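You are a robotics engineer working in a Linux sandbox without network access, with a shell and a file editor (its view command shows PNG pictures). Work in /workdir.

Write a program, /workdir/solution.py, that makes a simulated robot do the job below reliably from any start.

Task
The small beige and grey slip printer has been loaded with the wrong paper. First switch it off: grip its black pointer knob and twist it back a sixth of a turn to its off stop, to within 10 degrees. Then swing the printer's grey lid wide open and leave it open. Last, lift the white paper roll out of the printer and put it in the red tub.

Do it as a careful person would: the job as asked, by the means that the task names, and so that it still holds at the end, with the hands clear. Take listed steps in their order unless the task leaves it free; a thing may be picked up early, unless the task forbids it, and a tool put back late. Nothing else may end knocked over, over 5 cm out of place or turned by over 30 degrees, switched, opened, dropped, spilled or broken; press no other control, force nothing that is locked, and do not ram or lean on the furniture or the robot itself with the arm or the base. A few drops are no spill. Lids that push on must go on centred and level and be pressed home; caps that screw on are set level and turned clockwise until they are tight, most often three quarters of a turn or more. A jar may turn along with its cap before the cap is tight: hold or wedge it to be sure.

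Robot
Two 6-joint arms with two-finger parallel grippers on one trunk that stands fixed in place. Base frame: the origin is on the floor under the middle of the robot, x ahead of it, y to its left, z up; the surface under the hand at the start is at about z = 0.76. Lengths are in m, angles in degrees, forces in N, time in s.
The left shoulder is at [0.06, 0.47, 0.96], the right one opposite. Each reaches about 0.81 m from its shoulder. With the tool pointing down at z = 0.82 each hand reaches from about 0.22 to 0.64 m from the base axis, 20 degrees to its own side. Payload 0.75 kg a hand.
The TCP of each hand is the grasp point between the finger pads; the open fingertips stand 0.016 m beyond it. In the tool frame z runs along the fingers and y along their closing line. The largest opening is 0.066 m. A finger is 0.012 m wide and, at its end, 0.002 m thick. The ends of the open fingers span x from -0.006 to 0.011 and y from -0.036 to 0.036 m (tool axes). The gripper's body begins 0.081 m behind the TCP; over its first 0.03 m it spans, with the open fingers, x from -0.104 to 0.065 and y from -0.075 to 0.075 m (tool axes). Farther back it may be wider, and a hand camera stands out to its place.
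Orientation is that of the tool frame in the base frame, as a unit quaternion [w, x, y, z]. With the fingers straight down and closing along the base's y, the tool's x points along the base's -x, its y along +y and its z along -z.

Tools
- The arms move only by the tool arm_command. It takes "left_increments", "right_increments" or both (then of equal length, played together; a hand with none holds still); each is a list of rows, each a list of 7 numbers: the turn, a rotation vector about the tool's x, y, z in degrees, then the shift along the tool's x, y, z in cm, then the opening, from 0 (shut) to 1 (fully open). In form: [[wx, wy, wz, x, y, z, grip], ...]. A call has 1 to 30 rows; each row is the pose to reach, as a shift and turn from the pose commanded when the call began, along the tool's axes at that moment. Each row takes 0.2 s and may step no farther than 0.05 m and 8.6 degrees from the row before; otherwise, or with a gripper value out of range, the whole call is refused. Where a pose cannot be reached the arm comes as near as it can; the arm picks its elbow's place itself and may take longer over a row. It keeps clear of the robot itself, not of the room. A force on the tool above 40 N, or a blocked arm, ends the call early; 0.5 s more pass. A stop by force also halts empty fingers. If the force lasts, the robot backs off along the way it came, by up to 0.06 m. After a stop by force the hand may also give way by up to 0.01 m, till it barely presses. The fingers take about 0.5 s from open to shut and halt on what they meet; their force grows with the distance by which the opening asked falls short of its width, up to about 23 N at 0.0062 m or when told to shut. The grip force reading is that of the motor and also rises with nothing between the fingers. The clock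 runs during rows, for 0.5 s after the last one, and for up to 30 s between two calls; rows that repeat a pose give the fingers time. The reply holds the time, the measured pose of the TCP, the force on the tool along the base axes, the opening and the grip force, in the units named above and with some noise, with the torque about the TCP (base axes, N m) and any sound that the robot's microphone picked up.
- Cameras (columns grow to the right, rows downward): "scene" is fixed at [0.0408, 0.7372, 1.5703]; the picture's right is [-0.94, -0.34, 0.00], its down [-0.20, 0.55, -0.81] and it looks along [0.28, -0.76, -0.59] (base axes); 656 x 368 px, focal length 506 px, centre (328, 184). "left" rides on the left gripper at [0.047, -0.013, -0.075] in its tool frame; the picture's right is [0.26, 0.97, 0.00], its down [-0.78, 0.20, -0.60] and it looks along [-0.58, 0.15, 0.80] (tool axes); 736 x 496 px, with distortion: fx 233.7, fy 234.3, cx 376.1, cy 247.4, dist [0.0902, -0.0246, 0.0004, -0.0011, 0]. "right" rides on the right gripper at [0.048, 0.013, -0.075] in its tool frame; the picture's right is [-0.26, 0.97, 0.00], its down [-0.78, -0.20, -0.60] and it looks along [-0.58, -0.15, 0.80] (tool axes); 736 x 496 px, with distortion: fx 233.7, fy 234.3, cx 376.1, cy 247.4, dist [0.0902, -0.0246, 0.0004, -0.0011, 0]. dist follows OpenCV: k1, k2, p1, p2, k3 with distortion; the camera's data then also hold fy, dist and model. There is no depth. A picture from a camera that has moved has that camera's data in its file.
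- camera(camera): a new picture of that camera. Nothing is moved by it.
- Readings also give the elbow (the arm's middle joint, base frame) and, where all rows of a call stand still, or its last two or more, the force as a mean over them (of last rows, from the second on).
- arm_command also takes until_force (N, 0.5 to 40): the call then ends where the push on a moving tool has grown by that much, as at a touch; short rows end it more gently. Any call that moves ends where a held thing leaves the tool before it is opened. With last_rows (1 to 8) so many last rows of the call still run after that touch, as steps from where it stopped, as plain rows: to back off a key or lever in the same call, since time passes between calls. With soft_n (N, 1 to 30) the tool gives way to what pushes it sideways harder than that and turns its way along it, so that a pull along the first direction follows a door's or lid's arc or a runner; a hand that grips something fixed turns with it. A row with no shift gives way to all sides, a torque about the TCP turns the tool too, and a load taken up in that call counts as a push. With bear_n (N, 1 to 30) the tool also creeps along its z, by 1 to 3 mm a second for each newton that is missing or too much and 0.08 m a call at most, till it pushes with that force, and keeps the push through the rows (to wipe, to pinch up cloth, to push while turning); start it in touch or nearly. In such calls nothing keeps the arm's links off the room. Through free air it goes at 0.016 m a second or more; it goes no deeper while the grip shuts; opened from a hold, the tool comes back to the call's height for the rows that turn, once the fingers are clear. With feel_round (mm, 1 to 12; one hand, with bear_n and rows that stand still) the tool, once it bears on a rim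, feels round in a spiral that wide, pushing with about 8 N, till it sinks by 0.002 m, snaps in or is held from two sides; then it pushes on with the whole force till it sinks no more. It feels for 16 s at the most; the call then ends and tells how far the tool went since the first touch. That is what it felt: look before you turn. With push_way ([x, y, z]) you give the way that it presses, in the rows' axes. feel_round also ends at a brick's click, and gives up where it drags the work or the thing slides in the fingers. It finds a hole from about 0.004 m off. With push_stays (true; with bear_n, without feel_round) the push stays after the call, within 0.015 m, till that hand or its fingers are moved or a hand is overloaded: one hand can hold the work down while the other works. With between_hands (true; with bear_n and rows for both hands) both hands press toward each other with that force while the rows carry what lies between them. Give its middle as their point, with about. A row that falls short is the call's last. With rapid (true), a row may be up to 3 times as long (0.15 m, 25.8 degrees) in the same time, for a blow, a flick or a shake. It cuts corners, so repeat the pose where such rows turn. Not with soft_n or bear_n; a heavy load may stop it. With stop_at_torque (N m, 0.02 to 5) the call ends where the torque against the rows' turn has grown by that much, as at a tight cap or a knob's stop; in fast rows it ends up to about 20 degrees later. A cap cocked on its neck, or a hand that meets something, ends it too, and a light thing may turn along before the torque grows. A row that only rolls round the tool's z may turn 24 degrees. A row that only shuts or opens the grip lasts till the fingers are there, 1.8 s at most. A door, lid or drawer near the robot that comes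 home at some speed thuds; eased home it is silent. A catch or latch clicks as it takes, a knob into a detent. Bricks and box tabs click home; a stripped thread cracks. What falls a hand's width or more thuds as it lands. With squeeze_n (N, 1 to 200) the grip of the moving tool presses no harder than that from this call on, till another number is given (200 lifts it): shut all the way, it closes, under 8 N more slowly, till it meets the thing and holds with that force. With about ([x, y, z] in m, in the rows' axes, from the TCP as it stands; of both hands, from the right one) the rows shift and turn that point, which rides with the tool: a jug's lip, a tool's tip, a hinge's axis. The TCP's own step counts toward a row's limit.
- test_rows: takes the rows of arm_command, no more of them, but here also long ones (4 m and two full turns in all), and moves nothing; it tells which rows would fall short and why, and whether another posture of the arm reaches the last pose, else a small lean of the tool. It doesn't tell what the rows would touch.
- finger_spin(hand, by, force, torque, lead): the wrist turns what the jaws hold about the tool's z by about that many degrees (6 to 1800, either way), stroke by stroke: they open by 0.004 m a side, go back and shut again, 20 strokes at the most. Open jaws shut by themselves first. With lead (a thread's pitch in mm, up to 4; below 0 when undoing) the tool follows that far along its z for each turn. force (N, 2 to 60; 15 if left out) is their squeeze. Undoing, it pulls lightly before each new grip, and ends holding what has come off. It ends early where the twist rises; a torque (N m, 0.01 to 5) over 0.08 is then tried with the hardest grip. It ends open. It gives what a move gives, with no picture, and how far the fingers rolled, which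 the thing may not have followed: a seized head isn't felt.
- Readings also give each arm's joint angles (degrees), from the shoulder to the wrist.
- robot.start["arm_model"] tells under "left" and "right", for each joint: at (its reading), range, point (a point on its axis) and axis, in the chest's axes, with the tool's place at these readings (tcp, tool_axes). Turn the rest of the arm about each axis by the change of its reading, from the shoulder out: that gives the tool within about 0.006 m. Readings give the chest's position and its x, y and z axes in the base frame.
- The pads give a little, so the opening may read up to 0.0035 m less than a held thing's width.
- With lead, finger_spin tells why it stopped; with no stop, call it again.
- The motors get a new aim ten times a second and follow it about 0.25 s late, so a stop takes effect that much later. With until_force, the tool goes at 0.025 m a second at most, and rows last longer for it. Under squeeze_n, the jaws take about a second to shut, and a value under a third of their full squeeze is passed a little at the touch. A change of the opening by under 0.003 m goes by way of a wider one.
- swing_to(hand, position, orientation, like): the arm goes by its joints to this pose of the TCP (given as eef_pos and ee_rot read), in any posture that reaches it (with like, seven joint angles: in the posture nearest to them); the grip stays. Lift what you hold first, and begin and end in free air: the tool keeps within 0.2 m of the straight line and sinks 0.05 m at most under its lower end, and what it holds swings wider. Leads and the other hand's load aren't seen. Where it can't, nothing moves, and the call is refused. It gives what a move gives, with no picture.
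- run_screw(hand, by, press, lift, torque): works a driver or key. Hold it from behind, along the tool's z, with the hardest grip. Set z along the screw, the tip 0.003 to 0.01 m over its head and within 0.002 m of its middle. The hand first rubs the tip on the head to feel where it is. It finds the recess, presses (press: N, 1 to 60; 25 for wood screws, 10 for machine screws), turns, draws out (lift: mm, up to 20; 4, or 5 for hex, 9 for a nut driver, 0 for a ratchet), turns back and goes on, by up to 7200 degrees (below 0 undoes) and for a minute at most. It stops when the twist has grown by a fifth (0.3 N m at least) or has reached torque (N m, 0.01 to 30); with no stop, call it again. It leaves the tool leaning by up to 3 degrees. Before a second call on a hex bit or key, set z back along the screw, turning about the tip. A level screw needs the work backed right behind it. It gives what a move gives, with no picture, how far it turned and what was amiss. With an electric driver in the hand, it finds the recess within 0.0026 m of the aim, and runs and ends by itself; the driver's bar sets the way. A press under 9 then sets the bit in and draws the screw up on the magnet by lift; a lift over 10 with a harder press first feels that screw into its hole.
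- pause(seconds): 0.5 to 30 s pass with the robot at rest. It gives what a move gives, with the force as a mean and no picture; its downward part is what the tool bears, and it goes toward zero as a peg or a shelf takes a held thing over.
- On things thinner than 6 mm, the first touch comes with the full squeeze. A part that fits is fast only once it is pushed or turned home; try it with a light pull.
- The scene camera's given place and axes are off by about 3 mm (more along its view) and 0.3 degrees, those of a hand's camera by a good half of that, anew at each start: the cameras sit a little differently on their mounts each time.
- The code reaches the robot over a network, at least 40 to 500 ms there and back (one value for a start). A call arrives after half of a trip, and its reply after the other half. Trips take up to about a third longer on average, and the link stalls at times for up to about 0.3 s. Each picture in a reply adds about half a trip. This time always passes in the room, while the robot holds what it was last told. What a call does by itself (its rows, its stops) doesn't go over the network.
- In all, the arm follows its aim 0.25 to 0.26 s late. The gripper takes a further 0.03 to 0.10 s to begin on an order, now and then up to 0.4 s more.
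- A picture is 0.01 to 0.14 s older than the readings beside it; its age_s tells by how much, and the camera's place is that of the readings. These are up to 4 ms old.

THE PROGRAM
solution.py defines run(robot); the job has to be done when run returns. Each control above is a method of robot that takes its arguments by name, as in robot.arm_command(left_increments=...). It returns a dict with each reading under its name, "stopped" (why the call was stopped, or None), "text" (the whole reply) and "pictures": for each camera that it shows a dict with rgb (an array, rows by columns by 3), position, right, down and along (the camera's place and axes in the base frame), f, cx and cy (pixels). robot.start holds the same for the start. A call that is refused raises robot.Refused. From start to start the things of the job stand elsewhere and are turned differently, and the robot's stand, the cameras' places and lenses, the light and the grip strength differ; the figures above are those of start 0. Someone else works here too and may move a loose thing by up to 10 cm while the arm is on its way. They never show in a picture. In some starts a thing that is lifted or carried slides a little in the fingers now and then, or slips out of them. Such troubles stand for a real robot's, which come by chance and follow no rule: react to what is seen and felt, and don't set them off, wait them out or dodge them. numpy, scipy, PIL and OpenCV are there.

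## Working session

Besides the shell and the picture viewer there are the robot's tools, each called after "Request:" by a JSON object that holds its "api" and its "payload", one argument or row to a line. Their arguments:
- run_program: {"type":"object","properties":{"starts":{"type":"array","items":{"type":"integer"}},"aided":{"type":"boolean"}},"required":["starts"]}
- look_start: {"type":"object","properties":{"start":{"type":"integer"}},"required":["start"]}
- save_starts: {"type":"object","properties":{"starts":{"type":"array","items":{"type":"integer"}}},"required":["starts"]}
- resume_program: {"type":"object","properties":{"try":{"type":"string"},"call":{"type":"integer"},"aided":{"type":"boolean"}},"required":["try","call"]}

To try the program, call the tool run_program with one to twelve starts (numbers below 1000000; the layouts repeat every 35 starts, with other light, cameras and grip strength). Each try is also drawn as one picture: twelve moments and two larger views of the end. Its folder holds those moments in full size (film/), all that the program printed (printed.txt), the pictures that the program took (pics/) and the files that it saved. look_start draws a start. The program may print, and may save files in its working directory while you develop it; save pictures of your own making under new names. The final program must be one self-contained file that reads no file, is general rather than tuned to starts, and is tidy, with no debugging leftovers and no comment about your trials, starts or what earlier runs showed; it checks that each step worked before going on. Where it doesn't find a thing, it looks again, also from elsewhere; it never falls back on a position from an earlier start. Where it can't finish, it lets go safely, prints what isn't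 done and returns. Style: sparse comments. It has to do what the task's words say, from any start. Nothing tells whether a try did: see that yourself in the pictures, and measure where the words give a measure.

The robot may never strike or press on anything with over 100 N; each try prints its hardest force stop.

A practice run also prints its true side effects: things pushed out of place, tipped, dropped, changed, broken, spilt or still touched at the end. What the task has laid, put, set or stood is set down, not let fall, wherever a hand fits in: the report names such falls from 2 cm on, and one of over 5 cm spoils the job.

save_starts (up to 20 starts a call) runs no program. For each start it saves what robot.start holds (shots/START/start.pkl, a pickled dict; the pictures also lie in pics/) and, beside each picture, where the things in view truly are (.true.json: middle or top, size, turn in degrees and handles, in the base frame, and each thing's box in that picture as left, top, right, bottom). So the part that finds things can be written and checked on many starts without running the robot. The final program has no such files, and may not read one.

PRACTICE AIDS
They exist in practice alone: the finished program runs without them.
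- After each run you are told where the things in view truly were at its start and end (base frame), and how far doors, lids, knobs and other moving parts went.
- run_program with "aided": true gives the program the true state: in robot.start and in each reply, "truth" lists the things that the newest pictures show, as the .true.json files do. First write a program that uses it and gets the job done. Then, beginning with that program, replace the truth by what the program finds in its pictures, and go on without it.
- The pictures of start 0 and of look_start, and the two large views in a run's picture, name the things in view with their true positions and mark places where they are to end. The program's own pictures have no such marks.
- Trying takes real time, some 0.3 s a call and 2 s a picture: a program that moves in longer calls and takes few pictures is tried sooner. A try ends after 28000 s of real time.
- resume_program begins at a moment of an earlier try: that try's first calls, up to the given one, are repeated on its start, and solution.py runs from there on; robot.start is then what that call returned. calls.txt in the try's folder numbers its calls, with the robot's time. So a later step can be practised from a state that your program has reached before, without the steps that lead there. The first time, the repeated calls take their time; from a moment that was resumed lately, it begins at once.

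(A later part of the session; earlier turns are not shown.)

```bash
cd /workdir && sed -n 330,640p solution.py
```

```text
                              (0.14, 0.0015, range(-6, 7, 2))):
        plan, patch = Plan(place, size, cell), Plan(place, 0.14, cell)
        rgb, free = view.colours(plan.points)
        seen, results = evidence(*colour_classes(rgb)) * free, []
        for turn in turns:
            inside = patch.paint(patch.blank(), view, apply(pose(rot("z", yaw + turn), place), shape), 1)
            ring = cv2.dilate(inside, None, iterations=round(0.01 / cell)) - inside
            model = inside / inside.sum() - surround * ring / ring.sum()
            score = cv2.filter2D(seen, -1, model, borderType=cv2.BORDER_CONSTANT)
            results.append((score.max(), yaw + turn, plan.points[score > score.max() - 0.004]))
        best, yaw, places = max(results, key=lambda r: r[0])
        place = places[norm(places - middle, axis=1).argmin()]
    return best, pose(rot("z", wrap(yaw, 180)), place)


def find_tub(view, middle=(0.42, 0.0), half_size=0.7):
    """The pose of the tub's rim, with x along its length."""
    score, tub = match_outline(view, lambda red, green, white: red - green, TUB_SHAPE,
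                               [*middle, BENCH + TUB_HEIGHT], half_size, 0)
    return tub if score > 0.2 else None


def tub_shows_at(view, tub):
    plan = Plan(tub[:3, 3], 0.14, 0.002)
    inside = plan.paint(plan.blank(), view, apply(tub, TUB_SHAPE), 1)
    rgb, free = view.colours(plan.points)
    red, other = colour_classes(rgb)[0] * free, (rgb[..., 0] < rgb[..., 1]) * free
    return (red * inside).sum() > 0.75 * (red + (other + 0.01) * inside).sum()


def roll_in_bay(view, roll):
    roll, good, _ = fit_edges(view, roll, ROLL_EDGES, [1e-5, 1e-5, 0.02, 0.0005, 0.005, 0.001], REACHES)
    return good.mean(), roll


def roll_lines(eye, centres, axes):
    """For many rolls at once, the ends of short pieces of the rims, sides and core in sight."""
    along = ((eye - centres) * axes).sum(1, keepdims=True)
    across = eye - centres - along * axes
    frames = np.stack([unit(across), np.cross(axes, unit(across)), axes * np.sign(along)], 1)
    side = np.arccos(np.minimum(ROLL_RADIUS / norm(across, axis=1, keepdims=True), 1))
    end_shows = np.abs(along) > ROLL_LENGTH / 2
    near, core = np.where(end_shows, np.pi, side), np.where(end_shows, CORE_RADIUS, ROLL_RADIUS)
    parts = [(ROLL_RADIUS, near * np.linspace(-1, 1, 25), 1), (core, near * np.linspace(-1, 1, 9), 1),
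             (ROLL_RADIUS, side * np.linspace(-1, 1, 13), -1),
             (ROLL_RADIUS, side, np.linspace(-1, 1, 6)), (ROLL_RADIUS, -side, np.linspace(-1, 1, 6))]
    lines = []
    for radius, angle, height in parts:
        line = np.broadcast_arrays(radius * np.cos(angle), radius * np.sin(angle), height * ROLL_LENGTH / 2)
        lines.append(centres[:, None] + np.stack(line, -1) @ frames)
    return np.hstack([line[:, :-1] for line in lines]), np.hstack([line[:, 1:] for line in lines])


class RollCues:
    """Where a picture is pale, and how far each pixel is from an edge, for every direction of edges."""

    def __init__(self, view):
        rgb = view.image / np.percentile(view.image, 98, axis=(0, 1))
        low, high = rgb.min(2), rgb.max(2) + 0.01
        self.view, self.pale = view, np.float32(np.clip(5 * low - 1.2, 0, 1) * np.clip(8 * low / high - 6, 0, 1))
        grey = cv2.GaussianBlur(view.image.min(2), (0, 0), 0.8)
        gx, gy = (cv2.Sobel(grey, cv2.CV_32F, *order, scale=10) for order in ((1, 0), (0, 1)))
        edge = cv2.Canny(np.int16(gx), np.int16(gy), 100, 200, L2gradient=True) > 0
        way = np.degrees(np.arctan2(gx, -gy))
        layers = [np.uint8(~edge | (np.abs(wrap(way - angle, 180)) > 14)) for angle in range(0, 180, 10)]
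        self.distance = np.vstack([cv2.distanceTransform(layer, cv2.DIST_L2, 3) for layer in layers])

    def paleness(self, uv):
        return np.where(sample(self.view.free, uv) > 0, sample(self.pale, uv), 0.8)

    def likeness(self, centres, axes, slack):
        view = self.view
        a, b = map(view.project, roll_lines(view.T[:3, 3], centres, axes))
        uv, middle, (du, dv) = (a + b) / 2, view.project(centres)[:, None], np.moveaxis(b - a, -1, 0)
        layer = np.round(np.degrees(np.arctan2(dv, du)) / 10) % 18
        distance = sample(self.distance, uv + layer[..., None] * [0, len(self.pale)])
        reach = 1 + slack * view.focal[0] / norm(centres.mean(0) - view.T[:3, 3])
        edge = np.where(sample(view.free, uv) > 0, 1 / (1 + (distance / reach) ** 2), 0.6)
        score = edge + self.paleness(middle + (0.92 - slack / ROLL_RADIUS) * (uv - middle)) - 1
        return np.average(score, axis=1, weights=np.hypot(du, dv) + 1e-9)


def climb(likeness, centres, axes, slacks):
    """Improve the guesses by ever smaller random steps; the best likeness, and that pose with y along the axis."""
    for slack, count in zip(slacks, np.geomspace(len(centres) / 4, 10, len(slacks)).astype(int)):
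        jitter = slack * RANDOM.normal(size=(2, len(centres), 2 + 600 // len(centres), 3))
        jitter[:, :, 0] = 0
        centres, axes = centres[:, None] + 0.6 * jitter[0], unit(axes[:, None] + 1.5 * jitter[1] / ROLL_RADIUS)
        scores = likeness(centres.reshape(-1, 3), axes.reshape(-1, 3), slack).reshape(len(centres), -1)
        kept = np.argsort(-scores.max(1))[:count]
        centres, axes = centres[kept, scores.argmax(1)[kept]], axes[kept, scores.argmax(1)[kept]]
    x = unit(np.cross(axes[0], UP))
    return scores.max(), pose(np.c_[x, axes[0], np.cross(x, axes[0])], centres[0])


def find_roll(views, middle, half_size, sunk):
    """A roll in any pose in which it rests on something; sunk tells how deep points lie in solid things."""
    def likeness(centres, axes, slack):
        sides = ROLL_RADIUS * unit(np.cross(axes[:, None], np.cross(AROUND, axes[:, None])))
        ends = ROLL_LENGTH / 2 * axes[:, None] * np.sign(axes @ AROUND.T)[..., None]
        misfit = np.abs(sunk(centres[:, None] + np.hstack([sides, ends, sides + ends])).max(1))
        score = np.mean([cue.likeness(centres, axes, slack) for cue in cues], 0)
        return score - 20 * (misfit - slack - 0.007).clip(0)

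    cues = [RollCues(view) for view in views]
    centres = RANDOM.uniform([*(middle - half_size), BENCH + 0.025], [*(middle + half_size), BENCH + 0.12], (30000, 3))
    insides = centres[:, None] + 0.023 * AROUND
    scores = sum(cue.paleness(cue.view.project(insides)).mean(1) for cue in cues) - (sunk(insides).max(1) > 0.002)
    centres = centres[np.argsort(RANDOM.uniform(0, 0.3, len(scores)) - scores)[:6000]]
    return climb(likeness, centres, unit(RANDOM.normal(size=centres.shape)), np.geomspace(0.005, 0.0012, 28))


def refit_roll(view, roll):
    shifts, turns = RANDOM.normal(size=(2, 1000, 3))
    return climb(RollCues(view).likeness, roll[:3, 3] + 0.004 * shifts, unit(roll[:3, 1] + 0.05 * turns),
                 np.geomspace(0.0015, 0.0004, 14))


# The robot

DOWN = np.diag([-1.0, 1.0, -1.0])
FINGERTIP, OPENING = np.array([0.003, 0, 0.017]), 0.066
MOUNT = pose(Rot.from_rotvec([-25.674, -33.380, 100.820], degrees=True).as_matrix(), [0.04715, 0.0126, -0.0743])
FINGER_EDGES = np.vstack([
    edges([(0.0116, -0.0724, -0.0204), (0.0084, -0.0336, 0.0191),
           (-0.0009, -0.0331, 0.0176), (-0.0380, -0.0491, -0.0434)], -1, 0.0015, 0.001),
    edges([(0.0124, 0.0645, -0.0204), (0.0088, 0.0335, 0.0191),
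           (-0.0002, 0.0327, 0.0176), (-0.0417, 0.0457, -0.0434)], 1, 0.0015, 0.001)])
FINGER_OUTLINE = edges([(0.023, 0.05, -0.05), (0.024, 0.03, -0.042), (0.022, 0.018, -0.035),
                        (0.0088, 0.001, 0.019), (-0.0005, 0, 0.0178), (-0.021, 0.004, -0.056),
                        (-0.022, 0.005, -0.075), (0.015, 0.05, -0.075)], step=0.008, trim=0)[:, :3]
HAND_HULL = edges([(0.023, 0.073, -0.065), (0.011, 0.036, 0.016), (-0.006, 0.036, 0.016), (-0.022, 0.073, -0.065),
                   (-0.104, 0.05, -0.081), (0.065, 0.05, -0.081), (0.065, 0, -0.06)], step=0.008, trim=0)[:, :3]
HAND_HULL = np.vstack([HAND_HULL, HAND_HULL * [1, -1, 1]])

# How far each joint trails its command: against its last motion, and always.
JOINT_DRAG = np.radians([0.15, 0.91, 0.34, 0.10, 0.11, 0.19])
JOINT_SAG = np.radians([0.01, -0.82, 0.09, -0.01, -0.21, 0.07])
# With the wrist farther than this from the shoulder, joint friction reads as a push on the tool.
WRIST_REACH, WRIST_BEHIND = 0.54, 0.2


class Trouble(Exception):
    pass


def hand(tip, yaw=0.0, pitch=0.0):
    """Tool pose with the fingertips at a point, pointing down and by pitch degrees ahead."""
    R = rot("z", yaw) @ rot("y", -pitch) @ DOWN
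    return pose(R, tip - R @ FINGERTIP)


def above(T, height):
    """T drawn back as steeply as is possible without a shift along the fingers' closing line."""
    return pose(p=height * unit(UP - T[2, 1] * T[:3, 1])) @ T


def grasps(roll):
    """Tool poses with a handicap. The roll is wider than the hand, so its side is gripped off the middle."""
    for spin in range(0, 360, 10):
        for flip in (0, 180):
            T = roll @ pose(rot("y", spin))
            yield T @ hand([0, 0, ROLL_RADIUS / 2], flip), 0
            for lean in range(-110, 111, 10):
                sine = np.sin(np.radians(lean))
                tip = pose(rot("x", -lean), [0, 0.013 * sine, 0.011 + 0.007 * abs(sine)])
                yield T @ tip @ hand([0, 0, 0], flip + 90), 30


class Arm:
    def __init__(self, robot, side):
        self.robot, self.side = robot, side
        model, chest = robot.start["arm_model"][side], np.array(robot.start["chest position"])
        self.joints = norm(model["axis"], axis=1) > 0.5
        self.axes, self.points = np.array(model["axis"])[self.joints], (model["point"] + chest)[self.joints]
        self.home, self.home_tcp = np.radians(model["at"])[self.joints], model["tcp"] + chest
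        self.misreading, self.drag, self.grip = np.zeros(6), np.zeros(6), 1.0
        self.note(robot.start)
        self.command = self.reading

    def note(self, reply):
        w, x, y, z = reply[f"{self.side}_ee_rot"]
        self.reading = pose(Rot.from_quat([x, y, z, w]).as_matrix(), reply[f"{self.side}_eef_pos"])
        self.angles = np.radians(reply[f"{self.side}_joint angles"])[self.joints]
        self.gap, self.support = reply[f"{self.side}_finger_gap"], reply[f"{self.side}_force"][2]

    @property
    def at(self):
        return nudge(self.reading, self.misreading)

    def kinematics(self, angles, drag):
        """The Jacobian, and the joints' expected lag behind their command."""
        T, axes, points = np.eye(4), [], []
        for axis, point, angle in zip(self.axes, self.points, angles - self.home):
            axes.append(T[:3, :3] @ axis)
            points.append(apply(T, point))
            R = Rot.from_rotvec(axis * angle).as_matrix()
            T = T @ pose(R, point - R @ point)
        lag = JOINT_DRAG * drag + JOINT_SAG
        lag[1] *= (norm((points[4] - points[1])[:2]) / 0.5) ** 0.4
        return np.c_[axes, np.cross(axes, apply(T, self.home_tcp) - points)].T, lag

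    def stretch(self, T):
        return norm(apply(T, [0, 0, -WRIST_BEHIND]) - self.points[1]) - WRIST_REACH

    def eased(self, T):
        """T, leaned about the fingertips as far as it takes to keep the elbow bent."""
        tip = apply(T, FINGERTIP)
        for _ in range(20):
            if self.stretch(T) < 0:
                break
            R = Rot.from_rotvec(unit(np.cross(T[:3, 2], tip - self.points[1])), degrees=True).as_matrix()
            T = pose(R, tip - R @ tip) @ T
        return T

    def send(self, commands, **options):
        for k in range(0, len(commands), 30):
            steps = [inv(self.command) @ T for T in commands[k:k + 30]]
            rows = [np.r_[np.degrees(rotvec(S[:3, :3])), 100 * S[:3, 3], self.grip].tolist() for S in steps]
            reply = self.robot.arm_command(**{f"{self.side}_increments": rows}, **options)
            self.note(reply)
            if reply["stopped"] or "out of reach" in reply["text"]:
                self.command = self.reading
                return False
            self.command = self.command @ steps[-1]
        return True

    def move(self, *goals, step=0.025):
        """Go through the poses, leading the soft joints by their lag. False if the arm was stopped."""
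        T, angles, commands = self.reading, self.angles, []
        J, lag = self.kinematics(angles, self.drag)
        rest = gap_to(self.command, T) - J @ lag
        # A roll that is held by its side stands no jolts.
        pace = 0.4 if self.holds_roll() and self.gap > ROLL_LENGTH + 0.003 else 1
        for goal in goals:
            way = gap_to(nudge(goal, -self.misreading), T)
            count = 1 + int(max(norm(way[3:]) / step, norm(way[:3]) / np.radians(5)) / pace)
            for _ in range(count):
                turn = np.linalg.lstsq(J, way / count, rcond=1e-3)[0]
                T, angles = nudge(T, way / count), angles + turn
                self.drag += (np.sign(turn) - self.drag) * (1 - np.exp(-np.abs(turn) / np.radians(0.25)))
                rest *= np.exp(-norm(way[3:]) / count / 0.15)
                J, lag = self.kinematics(angles, self.drag)
                commands.append(nudge(T, J @ lag + rest))
        done = self.send(commands + commands[-1:])
        return done

    def miss(self, goal):
        return norm(gap_to(goal, self.at)[3:] * [1, 1, 0.5])

    def reach(self, *goals, within=0.006, step=0.025):
        gap, going = self.gap, self.move(*goals, step=step)
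        for _ in range(3):
            miss = self.miss(goals[-1])
            if going and miss > within:
                going = self.move(goals[-1], step=0.01) and self.miss(goals[-1]) < max(0.8 * miss, 0.004)
        if self.gap < gap / 2:
            raise Trouble("what the fingers held slipped out")
        if not going:
            raise Trouble("the arm was stopped on its way")

    def lower(self, goal, margin, beyond=0.0):
        """Come down on the goal, the last part in short steps; after a touch, ease off."""
        if not self.move(above(goal, margin), step=0.008):
            return
        unloaded = max(self.support, 4)
        for height in np.arange(margin - 0.003, -beyond - 0.001, -0.003):
            stage = above(goal, height)
            if not self.move(stage):
                return
            if self.at[2, 3] > stage[2, 3] + 0.001 and self.support > unloaded + 5:
                self.send([above(self.command, 0.008)])
                return

    def fingers(self, gap, **options):
        self.grip, before = gap / OPENING, np.inf
        for _ in range(6):
            self.send([self.command] * 2, **options)
            if abs(self.gap - gap) < 0.001 or abs(self.gap - before) < 0.0005:
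                break
            before = self.gap

    def holds(self, width):
        return self.grip == 0 and abs(self.gap - width) < 0.005

    def holds_roll(self):
        return self.grip == 0 and self.gap > ROLL_LENGTH - 0.008


# The job

ATTEMPTS = 8
CARRY_HEIGHT, LOOK_HEIGHT = 0.155, 0.215
WITHIN_REACH = (0.2, -0.55), (0.52, 0.06)


class Job:
    def __init__(self, robot):
        self.robot, self.arm = robot, Arm(robot, "right")
        self.mount, self.mount_fit = MOUNT, 0.5
        self.printer = self.tub = self.knob = self.lid = self.held = None

    def hand_view(self):
        view = View(self.robot.camera(camera="right")["pictures"]["right"])
        tool, view.T = view.T @ inv(MOUNT), MOUNT
        if self.arm.gap > OPENING - 0.0005 and self.mount_fit < 0.9:
            shift, good, _ = fit_edges(view, np.eye(4), FINGER_EDGES, [1e-5] * 3 + [0.003] * 3, REACHES)
            if good.mean() > self.mount_fit:
                self.mount, self.mount_fit = inv(shift) @ MOUNT, good.mean()
        view.T = self.mount
        for side in (-1, 1):
```

```bash
cd /workdir && sed -n 640,950p solution.py
```

```text
        for side in (-1, 1):
            view.hide((FINGER_OUTLINE + [0, self.arm.gap / 2, 0]) * [1, side, 1])
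        if self.arm.holds_roll():
            view.hide(view.outline(apply(self.held, 1.08 * ROLL_RIMS)))
        view.free = cv2.erode(view.free, np.ones((7, 7), np.uint8), borderValue=0)
        view.T = nudge(tool, self.arm.misreading) @ self.mount
        return view

    def scene_view(self):
        view = View(self.robot.camera(camera="scene")["pictures"]["scene"])
        return view

    def search(self, find, name):
        """Places at which the thing may be: by the scene camera, then by the hand's from over the bench."""
        for y in (None, -0.2, -0.38, -0.02):
            if y is not None:
                self.let_go()
                self.arm.reach(self.arm.eased(hand([0.27, y, BENCH + 0.25])))
            for look in [self.scene_view] if y is None else [self.hand_view, self.scene_view]:
                found = find(look())
                if found is not None:
                    yield found
        raise Trouble(f"the {name} is not to be seen")

    def on_printer(self, point, yaw=0.0, pitch=0.0, depth=0.0):
        return self.arm.eased(self.printer @ hand(point, yaw, pitch)) @ pose(p=[0, 0, depth])

    def register(self, view, guess=None):
        """Correct the arm's idea of where it is by the printer's edges in a hand picture."""
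        share, T = fit_printer(view, self.printer, CLOSELY) if guess is None else fit_printer(view, guess, LOOSELY)
        if share < 0.7:
            return False
        fix = self.printer @ inv(T)
        self.arm.misreading = gap_to(fix @ self.arm.at, self.arm.reading)
        view.T = fix @ view.T
        return True

    def locate_printer(self):
        for self.printer in self.search(find_printer, "printer"):
            for _ in range(3):
                self.arm.reach(self.on_printer([-0.03, 0, 0.13], 0, 5))
                view = self.hand_view()
                seen = find_printer(view, self.printer[:2, 3], 0.25)
                if seen is not None and norm(gap_to(seen, self.printer) * [0, 0, 0.15, 1, 1, 0]) > 0.05:
                    self.printer = seen
                elif self.register(view, self.printer if seen is None else seen):
                    return
            self.printer = None

    def look_from(self, point, yaw=0.0, pitch=0.0):
        if self.printer is None:
            self.locate_printer()
        goal = self.on_printer(point, yaw, pitch)
        for _ in range(3):
            self.arm.reach(goal, within=0.004)
            view = self.hand_view()
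            if self.register(view) and self.arm.miss(goal) < 0.008:
                return view
        self.printer = None
        raise Trouble("the printer is not where it was")

    def look_down_on(self, place):
        aside = [-0.01, 0.17] if self.arm.holds_roll() else [-0.03, 0.01]
        self.arm.reach(self.arm.eased(hand([*np.clip(place[:2] + aside, *WITHIN_REACH), BENCH + LOOK_HEIGHT])))
        return self.hand_view()

    def rise_to(self, height):
        way = BENCH + height - apply(self.arm.at, FINGERTIP)[2]
        if way > 0:
            self.arm.reach(self.arm.eased(above(self.arm.at, way)), step=0.012)

    def park_left_arm(self):
        left = Arm(self.robot, "left")
        for _ in range(3):
            if left.at[1, 3] < 0.3:
                left.move(pose(DOWN, [0.26, 0.4, 1.15]))

    # The knob

    def knob_is_off(self):
        for point in ([-0.01, 0.02, 0.06], [0.01, 0.01, 0.05], [-0.03, 0.02, 0.05]):
            self.knob = pointer_angle(self.look_from(point), self.printer)
            if self.knob is not None:
                return abs(self.knob) < 5
        raise Trouble("the knob's pointer is not to be seen")

    def twist_knob(self):
        def on_blade(angle):
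            return self.on_printer(KNOB + [0, 0, KNOB_TOP - overlap / 2], angle, depth=overlap / 2)

        self.look_from(KNOB + [0, 0, 0.04], self.knob)
        overlap = 0.0075
        for _ in range(3):
            self.arm.fingers(0.03)
            self.arm.lower(on_blade(self.knob), 0.006)
            self.arm.fingers(0, squeeze_n=15)
            if self.arm.holds(BLADE_WIDTH):
                self.arm.move(*map(on_blade, np.linspace(self.knob, 6, 16)[1:]))
                break
            # A wider grip is on the knob's round base, a narrower one above its blade.
            overlap -= 0.0025 * np.sign(self.arm.gap - BLADE_WIDTH)
        self.arm.fingers(0.03)
        self.rise_to(DECK_HEIGHT + 0.045)
        self.arm.fingers(OPENING)

    # The lid

    def lid_is_open(self):
        for point in ([0.02, 0, 0.07], [0.0, -0.01, 0.1]):
            self.lid = lid_angle(self.look_from(point, 0, 10), self.printer)
            if self.lid is not None:
                return self.lid > LID_STOP - 14
        raise Trouble("the lid is not to be seen")

    def swing_lid(self):
        if self.lid:
            self.push_lid()
        else:
            self.lift_lid()

    def lift_lid(self):
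        """Carry the lid by its tab well over its tipping point."""
        def on_tab(angle):
            return self.on_printer(apply(lid_pose(angle), TAB), 0, 15 + angle / 3, depth=0.003)

        self.look_from(TAB + [0, 0, 0.03], 0, 15)
        self.arm.lower(on_tab(0), 0.009)
        self.arm.fingers(0, squeeze_n=12)
        if self.arm.holds(TAB_WIDTH):
            self.arm.move(*map(on_tab, range(3, 82, 3)))
        self.arm.fingers(OPENING)
        self.rise_to(DECK_HEIGHT + 0.11)
        self.arm.reach(self.on_printer([0.05, 0, 0.11], 0, 20))

    def push_lid(self):
        def before_underside(angle, distance, height=0.045):
            x, _, z = apply(lid_pose(angle), [[x, 0, LID_Z] for x in LID_X[::-1]]).T
            return self.on_printer([np.interp(height, z, x) - distance, 0, height], 0, 45)

        self.arm.fingers(0.02)
        self.arm.reach(before_underside(self.lid, 0.045), within=0.004)
        self.arm.move(before_underside(LID_STOP - 10, 0.008), step=0.006)
        self.arm.reach(before_underside(self.lid, 0.06))
        self.arm.fingers(OPENING)

    # The roll

    def locate_tub(self):
        guesses = self.search(find_tub, "tub")
        while True:
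            guess = next(guesses) if self.tub is None else self.tub
            for _ in range(3):
                view = self.look_down_on(guess[:3, 3])
                self.tub = find_tub(view, guess[:2, 3], 0.3)
                if self.tub is None:
                    break
                if norm(self.tub[:2, 3] - guess[:2, 3]) < 0.04:
                    return view
                guess, self.tub = self.tub, None

    def sunk(self, points):
        solids = [depth_in(T, boxes, points) for T, boxes in ((self.printer, PRINTER_BOXES), (self.tub, TUB_BOXES))
                  if T is not None]
        return np.max([BENCH - points[..., 2], *solids], 0)

    def roll_is_in_tub(self):
        view = self.locate_tub()
        if self.held is None or self.arm.holds_roll():
            return False
        score, roll = find_roll([view], self.tub[:2, 3], 0.08, self.sunk)
        x, y, z = apply(inv(self.tub), roll[:3, 3])
        return score > 0.5 and abs(x) < TUB_FOOT[0] / 2 - 0.01 and abs(y) < TUB_FOOT[1] / 2 - 0.01 and z < 0.005

    def move_roll(self):
        if not self.arm.holds_roll():
            self.pick_roll()
        self.rise_to(CARRY_HEIGHT)
        self.carry_over(self.tub[:3, 3] + [-0.02, 0.07, 0])
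        if not tub_shows_at(self.hand_view(), self.tub):
            self.locate_tub()
        self.carry_over(self.tub[:3, 3])
        self.set_down(apply(self.tub, [0, 0, ROLL_RADIUS - TUB_DEPTH]))

    def pick_roll(self):
        share, roll = roll_in_bay(self.look_from([0.03, 0, 0.07], 0, 10), self.printer @ pose(p=BAY))
        seated = share > 0.75
        if not seated:
            roll = self.locate_stray_roll()
        goal = self.grasp_of(roll, seated)
        if not seated:
            self.arm.reach(pose(goal[:3, :3], [*above(goal, 0.06)[:2, 3], BENCH + LOOK_HEIGHT]), above(goal, 0.06))
        for _ in range(4):
            self.arm.reach(above(goal, 0.03), within=0.0015, step=0.012)
            view = self.hand_view()
            if seated:
                self.register(view)
            share, roll = roll_in_bay(view, roll) if seated else refit_roll(view, roll)
            if share < 0.35:
                raise Trouble("the roll is not where it was")
            goal = self.grasp_of(roll, seated)
            if self.arm.miss(above(goal, 0.03)) < 0.002:
                break
        self.arm.lower(goal, 0.021)
        if not seated:
            to_axis = roll[:3, :3] @ unit(apply(inv(roll) @ goal, FINGERTIP) * [-1, 0, -1])
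            self.arm.move(pose(p=0.004 * to_axis) @ self.arm.at)
        self.arm.fingers(0, squeeze_n=200)
        self.held = inv(self.arm.at) @ roll
        if not self.arm.holds_roll():
            raise Trouble("the fingers missed the roll")

    def locate_stray_roll(self):
        middle, finds = (apply(self.printer, BAY) + self.tub[:3, 3])[:2] / 2, []
        for place in middle + [(0, 0), (0.08, -0.03), (-0.1, 0.03), (0, 0.17), (0, -0.15)]:
            for half_size in (0.17, 0.07):
                views = [self.look_down_on(place + [0, dy]) for dy in (0.05, -0.05, 0)]
                score, roll = find_roll(views, place, half_size, self.sunk)
                if score < 0.4 or norm(roll[:2, 3] - place) < 0.06:
                    break
                place = roll[:2, 3]
            finds.append((score, roll))
            if score > 0.7:
                break
        score, roll = max(finds, key=lambda find: find[0])
        if score < 0.5:
            raise Trouble("the roll is not to be seen")
        return roll

    def grasp_of(self, roll, seated):
        def cost(grasp):
            T, handicap = grasp
            lean, turn = np.degrees([np.arccos(-T[2, 2].clip(-1, 1)), norm(gap_to(T, self.arm.at)[:3])])
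            if lean > 50 or T[1, 1] < -0.3:
                return np.inf
            crowding = self.sunk(np.vstack([apply(above(T, h), HAND_HULL) for h in (0, 0.02, 0.04)])).max() + 0.005
            return handicap + lean + 0.2 * turn + 8000 * max(crowding, 0) + 1000 * max(self.arm.stretch(T), 0)

        if seated:
            return self.arm.eased(roll @ hand([0.002, 0, 0.0155], 0, 20))
        best = min(grasps(roll), key=cost)
        if cost(best) > 180:
            raise Trouble("the hand cannot get at the roll")
        return best[0]

    def holding_roll_at(self, place, yaw, pitch):
        R = hand(place, yaw, pitch)[:3, :3]
        R = self.arm.eased(pose(R, place - R @ self.held[:3, 3]))[:3, :3]
        return pose(R, place - R @ self.held[:3, 3])

    def carry_over(self, place, yaw=0.0):
        """Sideways first, so that the roll does not pass over the printer's controls."""
        x, y, _ = apply(self.arm.at, self.held[:3, 3])
        z = BENCH + CARRY_HEIGHT - ROLL_RADIUS / 2
        self.arm.reach(*(self.holding_roll_at(p, yaw, 0) for p in ([x, (y + place[1]) / 2, z], [*place[:2], z])))
        if not self.arm.holds_roll():
            raise Trouble("the roll is no longer in the hand")

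    def set_down(self, place, yaw=0.0):
        goal = self.holding_roll_at(place, yaw, 10)
        self.arm.lower(goal, 0.018, 0.012)
        if self.arm.at[2, 3] > goal[2, 3] + 0.025:
            self.rise_to(CARRY_HEIGHT)
            raise Trouble("the roll did not get all the way down")
        self.arm.fingers(OPENING)
        self.rise_to(CARRY_HEIGHT)

    # Retrying

    def back_off(self):
        if not self.arm.holds_roll():
            self.arm.fingers(min(self.arm.gap + 0.02, OPENING))
            self.rise_to(LOOK_HEIGHT)
            self.arm.fingers(OPENING)

    def let_go(self):
        if self.arm.holds_roll() and self.printer is not None:
            self.rise_to(CARRY_HEIGHT)
            self.carry_over(apply(self.printer, BAY), heading(self.printer))
            self.set_down(apply(self.printer, BAY), heading(self.printer))
        self.back_off()

    def attempt(self, action):
        try:
            return action()
        except (Trouble, self.robot.Refused) as trouble:
            print(f"Trouble: {trouble}")
            if action != self.back_off:
                self.attempt(self.back_off)

    def achieve(self, is_done, action):
        for _ in range(ATTEMPTS):
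            done = self.attempt(is_done)
            if done:
                return True
            if done is not None:
                self.attempt(action)
        return self.attempt(is_done)


def run(robot):
    job = Job(robot)
    steps = [("switch the printer off", job.knob_is_off, job.twist_knob),
             ("swing the lid wide open", job.lid_is_open, job.swing_lid),
             ("put the roll in the tub", job.roll_is_in_tub, job.move_roll),
             ("see that the lid has stayed open", job.lid_is_open, job.swing_lid)]
    job.attempt(job.park_left_arm)
    job.tub = find_tub(job.scene_view())
    while steps and job.achieve(*steps[0][1:]):
        steps.pop(0)
    job.attempt(job.let_go)
    print("Not done: " + "; ".join(step[0] for step in steps) if steps else "Done.")
```

```bash
cd /workdir && ls runs | tail -12; cat runs/037_start85/trace.txt | tail -60
```

```text
033_start83
034_start83
035_start83
036_start84
037_start85
037_start86
037_start87
037_start88
037_start89
037_start91
037_start92
037_start93
  PIC 18 right call 75 {'itch': 0.0, ' lid': 100.0, 'roll': [0.434, -0.158, 0.794], 'nter': [0.373, -0.05, 0.803], ' tub': [0.359, -0.382, 0.785]}
    mv 76 t 130.7 rows 4 at [ 0.408 -0.191  0.988] err [-0.   0.  -0.   0.4  2.3 -3.7] F [15.0, 13.1, 0.1] elb 79.8 gap 0.0656 0.1
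  PIC 19 right call 77 {'itch': 0.0, ' lid': 100.0, 'roll': [0.434, -0.158, 0.794], 'nter': [0.373, -0.05, 0.803], ' tub': [0.359, -0.382, 0.785]}
    mv 78 t 132.6 rows 2 at [ 0.409 -0.143  0.991] err [ 0.  -0.1 -0.   0.7  0.8 -0.8] F [-14.0, -12.6, -4.9] elb 69.5 gap 0.0656 0.1
  PIC 20 right call 79 {'itch': 0.0, ' lid': 100.0, 'roll': [0.434, -0.158, 0.794], 'nter': [0.373, -0.05, 0.803], ' tub': [0.359, -0.382, 0.785]}
   climb 0.83 [ 0.437 -0.154  0.8  ] [-0.02  1.   -0.02]
GRASP 12 0 [-0.02  1.   -0.02] [ 0.17 -0.02 -0.98] -0.006
    mv 80 t 139.9 rows 7 at [ 0.434 -0.152  0.896] err [-0.2  0.2 -0.1 -0.1 -0.2  1.9] F [1.9, 1.7, 5.5] elb 84.2 gap 0.0656 0.0
    mv 81 t 141.6 rows 3 at [ 0.433 -0.152  0.864] err [-0.2  0.1 -0.2 -1.1  0.9  0.3] F [1.4, 1.1, 5.2] elb 86.9 gap 0.0656 0.0
  PIC 21 right call 82 {'itch': 0.0, ' lid': 100.0, 'roll': [0.434, -0.158, 0.794], 'nter': [0.373, -0.05, 0.803], ' tub': [0.359, -0.382, 0.785]}
   climb 0.96 [ 0.435 -0.157  0.795] [ 0.01  1.   -0.  ]
GRASP 11 0 [ 0.01  1.   -0.  ] [ 0.17 -0.   -0.98] -0.005
    mv 83 t 144.0 rows 1 at [ 0.433 -0.158  0.854] err [-0.3  0.1 -0.   0.9 -0.8 -5.3] F [12.2, 11.5, -3.1] elb 89.1 gap 0.0656 0.1
    mv 84 t 145.2 rows 1 at [ 0.432 -0.158  0.856] err [-0.3  0.2 -0.4 -0.1 -1.5 -2.9] F [6.6, 4.2, -8.6] elb 89.1 gap 0.0656 0.1
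    mv 85 t 146.5 rows 1 at [ 0.432 -0.157  0.86 ] err [ 0.1  0.   0.1 -0.4  0.2  1. ] F [9.3, 7.1, -6.3] elb 89.1 gap 0.0656 0.1
  PIC 22 right call 86 {'itch': 0.0, ' lid': 100.0, 'roll': [0.434, -0.158, 0.794], 'nter': [0.373, -0.05, 0.803], ' tub': [0.359, -0.382, 0.785]}
   climb 0.96 [ 0.435 -0.157  0.796] [ 0.01  1.   -0.  ]
GRASP 10 0 [ 0.01  1.   -0.  ] [ 0.17 -0.   -0.98] -0.006
    mv 87 t 149.2 rows 2 at [ 0.433 -0.154  0.858] err [ 0.9 -0.6  0.4  1.2  2.9  7.4] F [-0.3, 0.6, 5.7] elb 89.5 gap 0.0656 0.1
    mv 88 t 150.5 rows 1 at [ 0.432 -0.157  0.847] err [-0.2  0.3 -0.1 -0.4  0.5 -0.6] F [-0.3, -0.3, 4.6] elb 89.5 gap 0.0656 0.2
    mv 89 t 151.8 rows 1 at [ 0.432 -0.157  0.845] err [ 0.   0.1 -0.1 -0.4  0.4  0.3] F [0.6, 1.5, 5.6] elb 89.9 gap 0.0656 0.0
    mv 90 t 153.0 rows 1 at [ 0.432 -0.158  0.841] err [-0.2  0.   0.3 -0.5 -1.2 -1.1] F [2.2, 2.5, 4.8] elb 90.2 gap 0.0656 0.1
    mv 91 t 154.2 rows 1 at [ 0.431 -0.159  0.839] err [-0.2  0.  -0.4 -0.9 -1.4  0. ] F [-6.2, -6.3, 3.9] elb 90.5 gap 0.0656 0.0
    mv 92 t 155.5 rows 1 at [ 0.433 -0.157  0.837] err [ 0.3 -0.4 -0.1  1.   0.4  1.1] F [-4.9, -4.9, 4.5] elb 90.5 gap 0.0656 0.1
    mv 93 t 156.8 rows 1 at [ 0.432 -0.157  0.832] err [-0.   0.3  0.3 -0.5  0.6 -1.3] F [-6.3, -5.3, 4.1] elb 90.4 gap 0.0656 0.0
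    mv 94 t 158.0 rows 1 at [ 0.433 -0.157  0.83 ] err [-0.   0.3  0.2  0.7 -0.1  0.6] F [-0.5, -0.5, 4.9] elb 90.4 gap 0.0656 0.1
    mv 95 t 159.3 rows 1 at [ 0.433 -0.157  0.826] err [ 0.  -0.  -0.1 -0.2 -0.1 -0.7] F [-3.7, -2.7, 4.3] elb 90.4 gap 0.0656 0.2
PEEK roll grip gap 0.0579 call 97
    mv 98 t 164.9 rows 9 at [ 0.436 -0.157  0.923] err [-0.7  0.4 -0.2  1.9  0.5 -8.8] F [1.6, 1.1, -10.6] elb 82.0 gap 0.0579 33.4
PEEK lift end gap 0.0579 call 98
    mv 99 t 167.5 rows 8 at [ 0.354 -0.3    0.926] err [-0.   0.5 -0.1 -0.3  3.3 -1.6] F [13.8, 7.4, -2.8] elb 113.2 gap 0.0577 32.5
  PIC 23 right call 100 {'itch': 0.0, ' lid': 100.0, 'roll': [0.35, -0.307, 0.89], ' tub': [0.359, -0.382, 0.785]}
SHOWS 0.68 0.35
    mv 101 t 170.1 rows 5 at [ 0.364 -0.201  0.991] err [ 0.  -0.3 -0.2  0.1  2.9 -0.9] F [-11.1, -10.7, -5.6] elb 91.1 gap 0.0577 32.5
  PIC 24 right call 102 {'itch': 0.0, ' lid': 100.0, 'roll': [0.362, -0.205, 0.955], 'nter': [0.373, -0.05, 0.803], ' tub': [0.359, -0.382, 0.785]}
   outline 0.81 [ 0.361 -0.379  0.808] -14 [1.5 1.5 0. ]
TUB [ 0.361 -0.379]
    mv 103 t 173.4 rows 9 at [ 0.364 -0.376  0.926] err [-0.1  0.4  0.1 -0.9  3.2 -1.2] F [14.6, 4.4, -4.3] elb 116.8 gap 0.0577 33.2
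    mv 104 t 176.7 rows 11 at [ 0.362 -0.38   0.847] err [ 0.5 -0.1 -0.2  1.9 -0.7  2.2] F [1.4, -1.1, 6.0] elb 131.6 gap 0.0577 32.9
    mv 105 t 177.9 rows 1 at [ 0.359 -0.379  0.842] err [-0.2 -0.3  0.1 -0.9  0.1  0.6] F [2.0, -1.2, 5.2] elb 132.3 gap 0.0577 32.6
    mv 106 t 179.2 rows 1 at [ 0.358 -0.379  0.838] err [-0.   0.3  0.2 -1.6  0.6 -0.5] F [-5.5, -1.0, 3.8] elb 132.3 gap 0.0577 32.9
    mv 107 t 180.5 rows 1 at [ 0.36  -0.379  0.836] err [-0.1 -0.1 -0.2  0.5 -0.   0.6] F [-3.8, -0.7, 4.2] elb 132.3 gap 0.0577 32.9
    mv 108 t 181.7 rows 1 at [ 0.361 -0.379  0.832] err [-0.1 -0.2  0.1  1.2  0.1 -1.1] F [-4.4, -1.5, 4.4] elb 132.4 gap 0.0577 33.2
    mv 109 t 182.9 rows 1 at [ 0.361 -0.379  0.831] err [-0.  -0.3  0.3  1.4 -0.   1.6] F [4.6, 0.5, 15.4] elb 132.5 gap 0.0577 32.5
PEEK in tub gap 0.0577 call 110
    mv 112 t 188.3 rows 9 at [ 0.359 -0.377  0.934] err [ 0.1 -0.4 -0.6  1.5  2.3  1.4] F [2.5, -0.4, -9.8] elb 123.9 gap 0.0661 0.1
    mv 113 t 189.9 rows 3 at [ 0.336 -0.366  0.991] err [ 0.2  0.1  0.2  2.1  2.6 -1.3] F [3.4, -0.6, -8.9] elb 114.1 gap 0.0661 0.0
  PIC 25 right call 114 {'itch': 0.0, ' lid': 100.0, 'roll': [0.358, -0.38, 0.797], ' tub': [0.359, -0.382, 0.785]}
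   outline 0.7 [ 0.368 -0.374  0.808] -14 [6.  4.5 0. ]
TUB [ 0.368 -0.374]
   climb 0.96 [ 0.367 -0.37   0.801] [-0.05  1.   -0.02]
IN 0.96 [-0.001  0.003 -0.007]
    mv 115 t 196.6 rows 14 at [ 0.372 -0.047  0.929] err [-0.1  0.3 -0.3  2.3  1.2  0.2] F [-10.8, -16.7, -3.7] elb 69.3 gap 0.0661 0.1
  PIC 26 right call 116 {'itch': 0.0, ' lid': 100.0, 'roll': [0.358, -0.38, 0.797], 'nter': [0.373, -0.05, 0.803], ' tub': [0.359, -0.382, 0.785]}
  REG 0.95 [ 0.  -0.2  0.1 -0.8 -0.   0.2] tip [23.3  1.2 69.9]
   bay 232.0 [255. 255.]
   lid [0.58 0.37 0.32 0.38 0.44 0.45 0.49 0.51 0.5  0.55 0.61 0.76 0.82 0.86 0.88 0.86 0.88] 0.8883562648997587
LID 95.0
    mv 118 t 200.6 rows 6 at [ 0.372 -0.046  0.985] err [-0.7 -0.   0.  -0.1  1.8 -7.1] F [1.6, 2.3, -8.3] elb 67.1 gap 0.0661 0.3
Done.
```

```bash
cd /workdir && cat dev/build.py; grep -n "DEBUG" dev/p1.py dev/p2.py dev/p3.py | cut -c1-200; cat dev/tail.py | head -80
```

```text
import sys,re
mode=sys.argv[1] if len(sys.argv)>1 else 'dev'
s=''.join(open(f'/workdir/dev/p{i}.py').read() for i in (1,2,3))
open('/workdir/dev/core.py','w').write(s+'\nDEBUG = False\n')
if mode=='final':
    s=''.join(l for l in s.splitlines(True) if 'DEBUG' not in l)
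else:
    s+=open('/workdir/dev/tail.py').read()+f"PEEK = {mode=='peek'}\n"
    for f in sys.argv[2:]: s+=open(f).read()
open('/workdir/solution.py','w').write(s); compile(s,'s','exec'); print(mode,len(s.splitlines()),'lines')
dev/p1.py:263:        if DEBUG: print('   printer', round(float(score), 2), yaw, good.mean().round(2), shows_controls(view, tilted))
dev/p1.py:294:    if DEBUG: print('   ridge', ridge.max().round())
dev/p1.py:301:    if DEBUG: print('   bay', deck.round(), np.round(walls))
dev/p1.py:318:    if DEBUG: print('   lid', np.round(scores, 2)[::4], max(scores))
dev/p1.py:346:    if DEBUG: print('   outline', round(float(best), 2), place.round(3), yaw, (1000 * np.ptp(places, axis=0)).round(1))
dev/p1.py:362:    if DEBUG: print('SHOWS', round((red * inside).sum() / (red + (other + 0.01) * inside).sum(), 2), round(red.sum() / inside.sum(), 2))
dev/p1.py:368:    if DEBUG: print('ROLL', good.mean().round(2), roll[:3, 3].round(4))
dev/p1.py:429:    if DEBUG: print('   climb', round(float(scores.max()), 2), centres[0].round(3), axes[0].round(2))
dev/p2.py:107:                if DEBUG: log_stop(self, reply)
dev/p2.py:131:        if DEBUG: log_move(self, goals[-1], len(commands))
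dev/p3.py:30:        if DEBUG: log_view(self, view, 'right')
dev/p3.py:35:        if DEBUG: log_view(self, view, 'scene')
dev/p3.py:56:        if DEBUG: print('  REG', round(share, 2), (gap_to(T, self.printer) * ([57.3] * 3 + [1000] * 3)).round(1), 'tip', (1000 * apply(inv(T) @ self.arm.at, FINGERTIP)).round(1))
dev/p3.py:109:            if DEBUG: print('KNOB', self.knob)
dev/p3.py:124:            if DEBUG: peek(self, 'knob grip')
dev/p3.py:130:        if DEBUG: peek(self, 'knob turned')
dev/p3.py:140:            if DEBUG: print('LID', self.lid)
dev/p3.py:159:        if DEBUG: peek(self, 'tab grip')
dev/p3.py:162:        if DEBUG: peek(self, 'arc end')
dev/p3.py:175:        if DEBUG: peek(self, 'push end')
dev/p3.py:188:                if DEBUG: print('TUB', None if self.tub is None else self.tub[:2, 3].round(3))
dev/p3.py:206:        if DEBUG: print('IN', round(float(score), 2), np.round([x, y, z], 3))
dev/p3.py:213:        if DEBUG: peek(self, 'lift end')
dev/p3.py:245:        if DEBUG: peek(self, 'roll grip')
dev/p3.py:278:        if DEBUG: g = best; print('GRASP', round(cost(g)), g[1], g[0][:3, 1].round(2), g[0][:3, 2].round(2), self.sunk(apply(g[0], HAND_HULL)).max().round(3))
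dev/p3.py:299:        if DEBUG: peek(self, 'in tub')


import pickle, io, contextlib, traceback, copy
np.set_printoptions(suppress=True, linewidth=220, legacy='1.25')
DEBUG = True
LOG, STATE = [], {}
class Spy:
    def __init__(s, robot): s._r = robot; s.start = robot.start; s.Refused = robot.Refused
    def __getattr__(s, n):
        def call(**k):
            r = getattr(s._r, n)(**k); STATE['n'] = STATE.get('n', 0) + 1; STATE['last'] = r
            if 'time_s' in r: STATE['reading'] = {k: v for k, v in r.items() if k not in ('text', 'pictures')}
            if r.get('heard'): print('   HEARD', r['heard'], 'call', STATE['n'])
            return r
        return call
def truths():
    return {t['name']: t for t in STATE['last'].get('truth', []) if 'centre' in t and t['name'] in ('printer lid', 'printer power switch', 'paper roll', 'rejects tub', 'slip printer')}
def log_move(arm, goal, n):
    r = STATE['reading']
    print('    mv', STATE['n'], 't', r['time_s'], 'rows', n, 'at', arm.at[:3, 3].round(3), 'err', (-gap_to(goal, arm.at) * ([57.3] * 3 + [1000] * 3)).round(1), 'F', r[arm.side + '_force'], 'elb', r[arm.side + '_joint angles'][3], 'gap', arm.gap, r[arm.side + '_finger_force'])
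def log_stop(arm, r):
    print('STOP' if arm.gap > .012 else ' stop', STATE['n'], [l[:150] for l in r['text'].split('\n') if not l.startswith(('left_', 'right_', 'chest', 'time_s')) and 'allow a turn' not in l], r[arm.side + '_force'], arm.gap)
def log_view(job, view, cam):
    LOG.append(dict(cam=cam, view=view.__dict__, rgb=STATE['last']['pictures'][cam]['rgb'], printer=job.printer, tub=job.tub, gap=job.arm.gap, mount=job.mount, call=STATE['n'], truth=truths(), tag=''))
    print('  PIC', len(LOG) - 1, cam, 'call', STATE['n'], {k[-4:]: t.get('now', t['centre']) for k, t in truths().items()} or '')
def peek(job, tag):
    if not PEEK: return print('PEEK', tag, 'gap', job.arm.gap, 'call', STATE['n'])
    keep = job.arm.misreading, job.mount, job.mount_fit
    print('PEEK', tag, 'gap', job.arm.gap); v = job.hand_view(); LOG[-1]['tag'] = tag
    if 'tub' not in tag and 'end' not in tag: job.register(copy.copy(v))
    job.arm.misreading, job.mount, job.mount_fit = keep
_run = run
def run(robot):
    b = io.StringIO()
    try:
        with contextlib.redirect_stdout(b): _run(Spy(robot))
    except Exception: b.write(traceback.format_exc()); print(traceback.format_exc()[-600:])
    open('trace.txt', 'w').write(b.getvalue())
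    print('; '.join(l for l in b.getvalue().split('\n') if l.startswith(('Trouble', 'STOP', 'Done', 'Not done', 'INJ')))[:700])
    for l in LOG: l['view'] = {k: v for k, v in l['view'].items() if k != 'image'}
    pickle.dump(LOG, open('log.pkl', 'wb'))
```

```bash
cd /workdir/dev && python - <<'E'
import re
p=open('build.py').read()
p=p.replace("""if 'DEBUG' not in l)
""","""if 'DEBUG' not in l)
    s=re.sub(r'( +)(\\w+) = (.*)\\n\\1return \\2\\n', r'\\1return \\3\\n', s)
""")
open('build.py','w').write(p)
E
cd /workdir && python dev/build.py final && grep -n "return self.send\|return View" solution.py
python - <<'E'
import ast,re,collections
s=open('/workdir/solution.py').read(); t=ast.parse(s)
names=collections.Counter(re.findall(r'[A-Za-z_]\w*',s))
for n in ast.walk(t):
    if isinstance(n,(ast.FunctionDef,ast.ClassDef)) and names[n.name]<2: print('unused def',n.name)
for n in t.body:
    if isinstance(n,ast.Assign):
        for x in ast.walk(n.targets[0]):
            if isinstance(x,ast.Name) and names[x.id]<2: print('unused const',x.id)
for f in ast.walk(t):
    if isinstance(f,ast.FunctionDef):
        st={x.id for x in ast.walk(f) if isinstance(x,ast.Name) and isinstance(x.ctx,ast.Store)}|{a.arg for a in f.args.args}
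        ld={x.id for x in ast.walk(f) if isinstance(x,ast.Name) and isinstance(x.ctx,ast.Load)}
        if st-ld-{'_'}: print(f.name,st-ld)
at=collections.defaultdict(set)
for x in ast.walk(t):
    if isinstance(x,ast.Attribute): at[x.attr].add(type(x.ctx).__name__)
print([k for k,v in at.items() if v=={'Store'}])
print(max(map(len,s.splitlines())), 'truth' in s, 'open(' in s.replace('is_open(',''))
E
```

```text
final 947 lines
573:        return self.send(commands + commands[-1:])
647:        return View(self.robot.camera(camera="scene")["pictures"]["scene"])
unused def run
[]
119 False False
```

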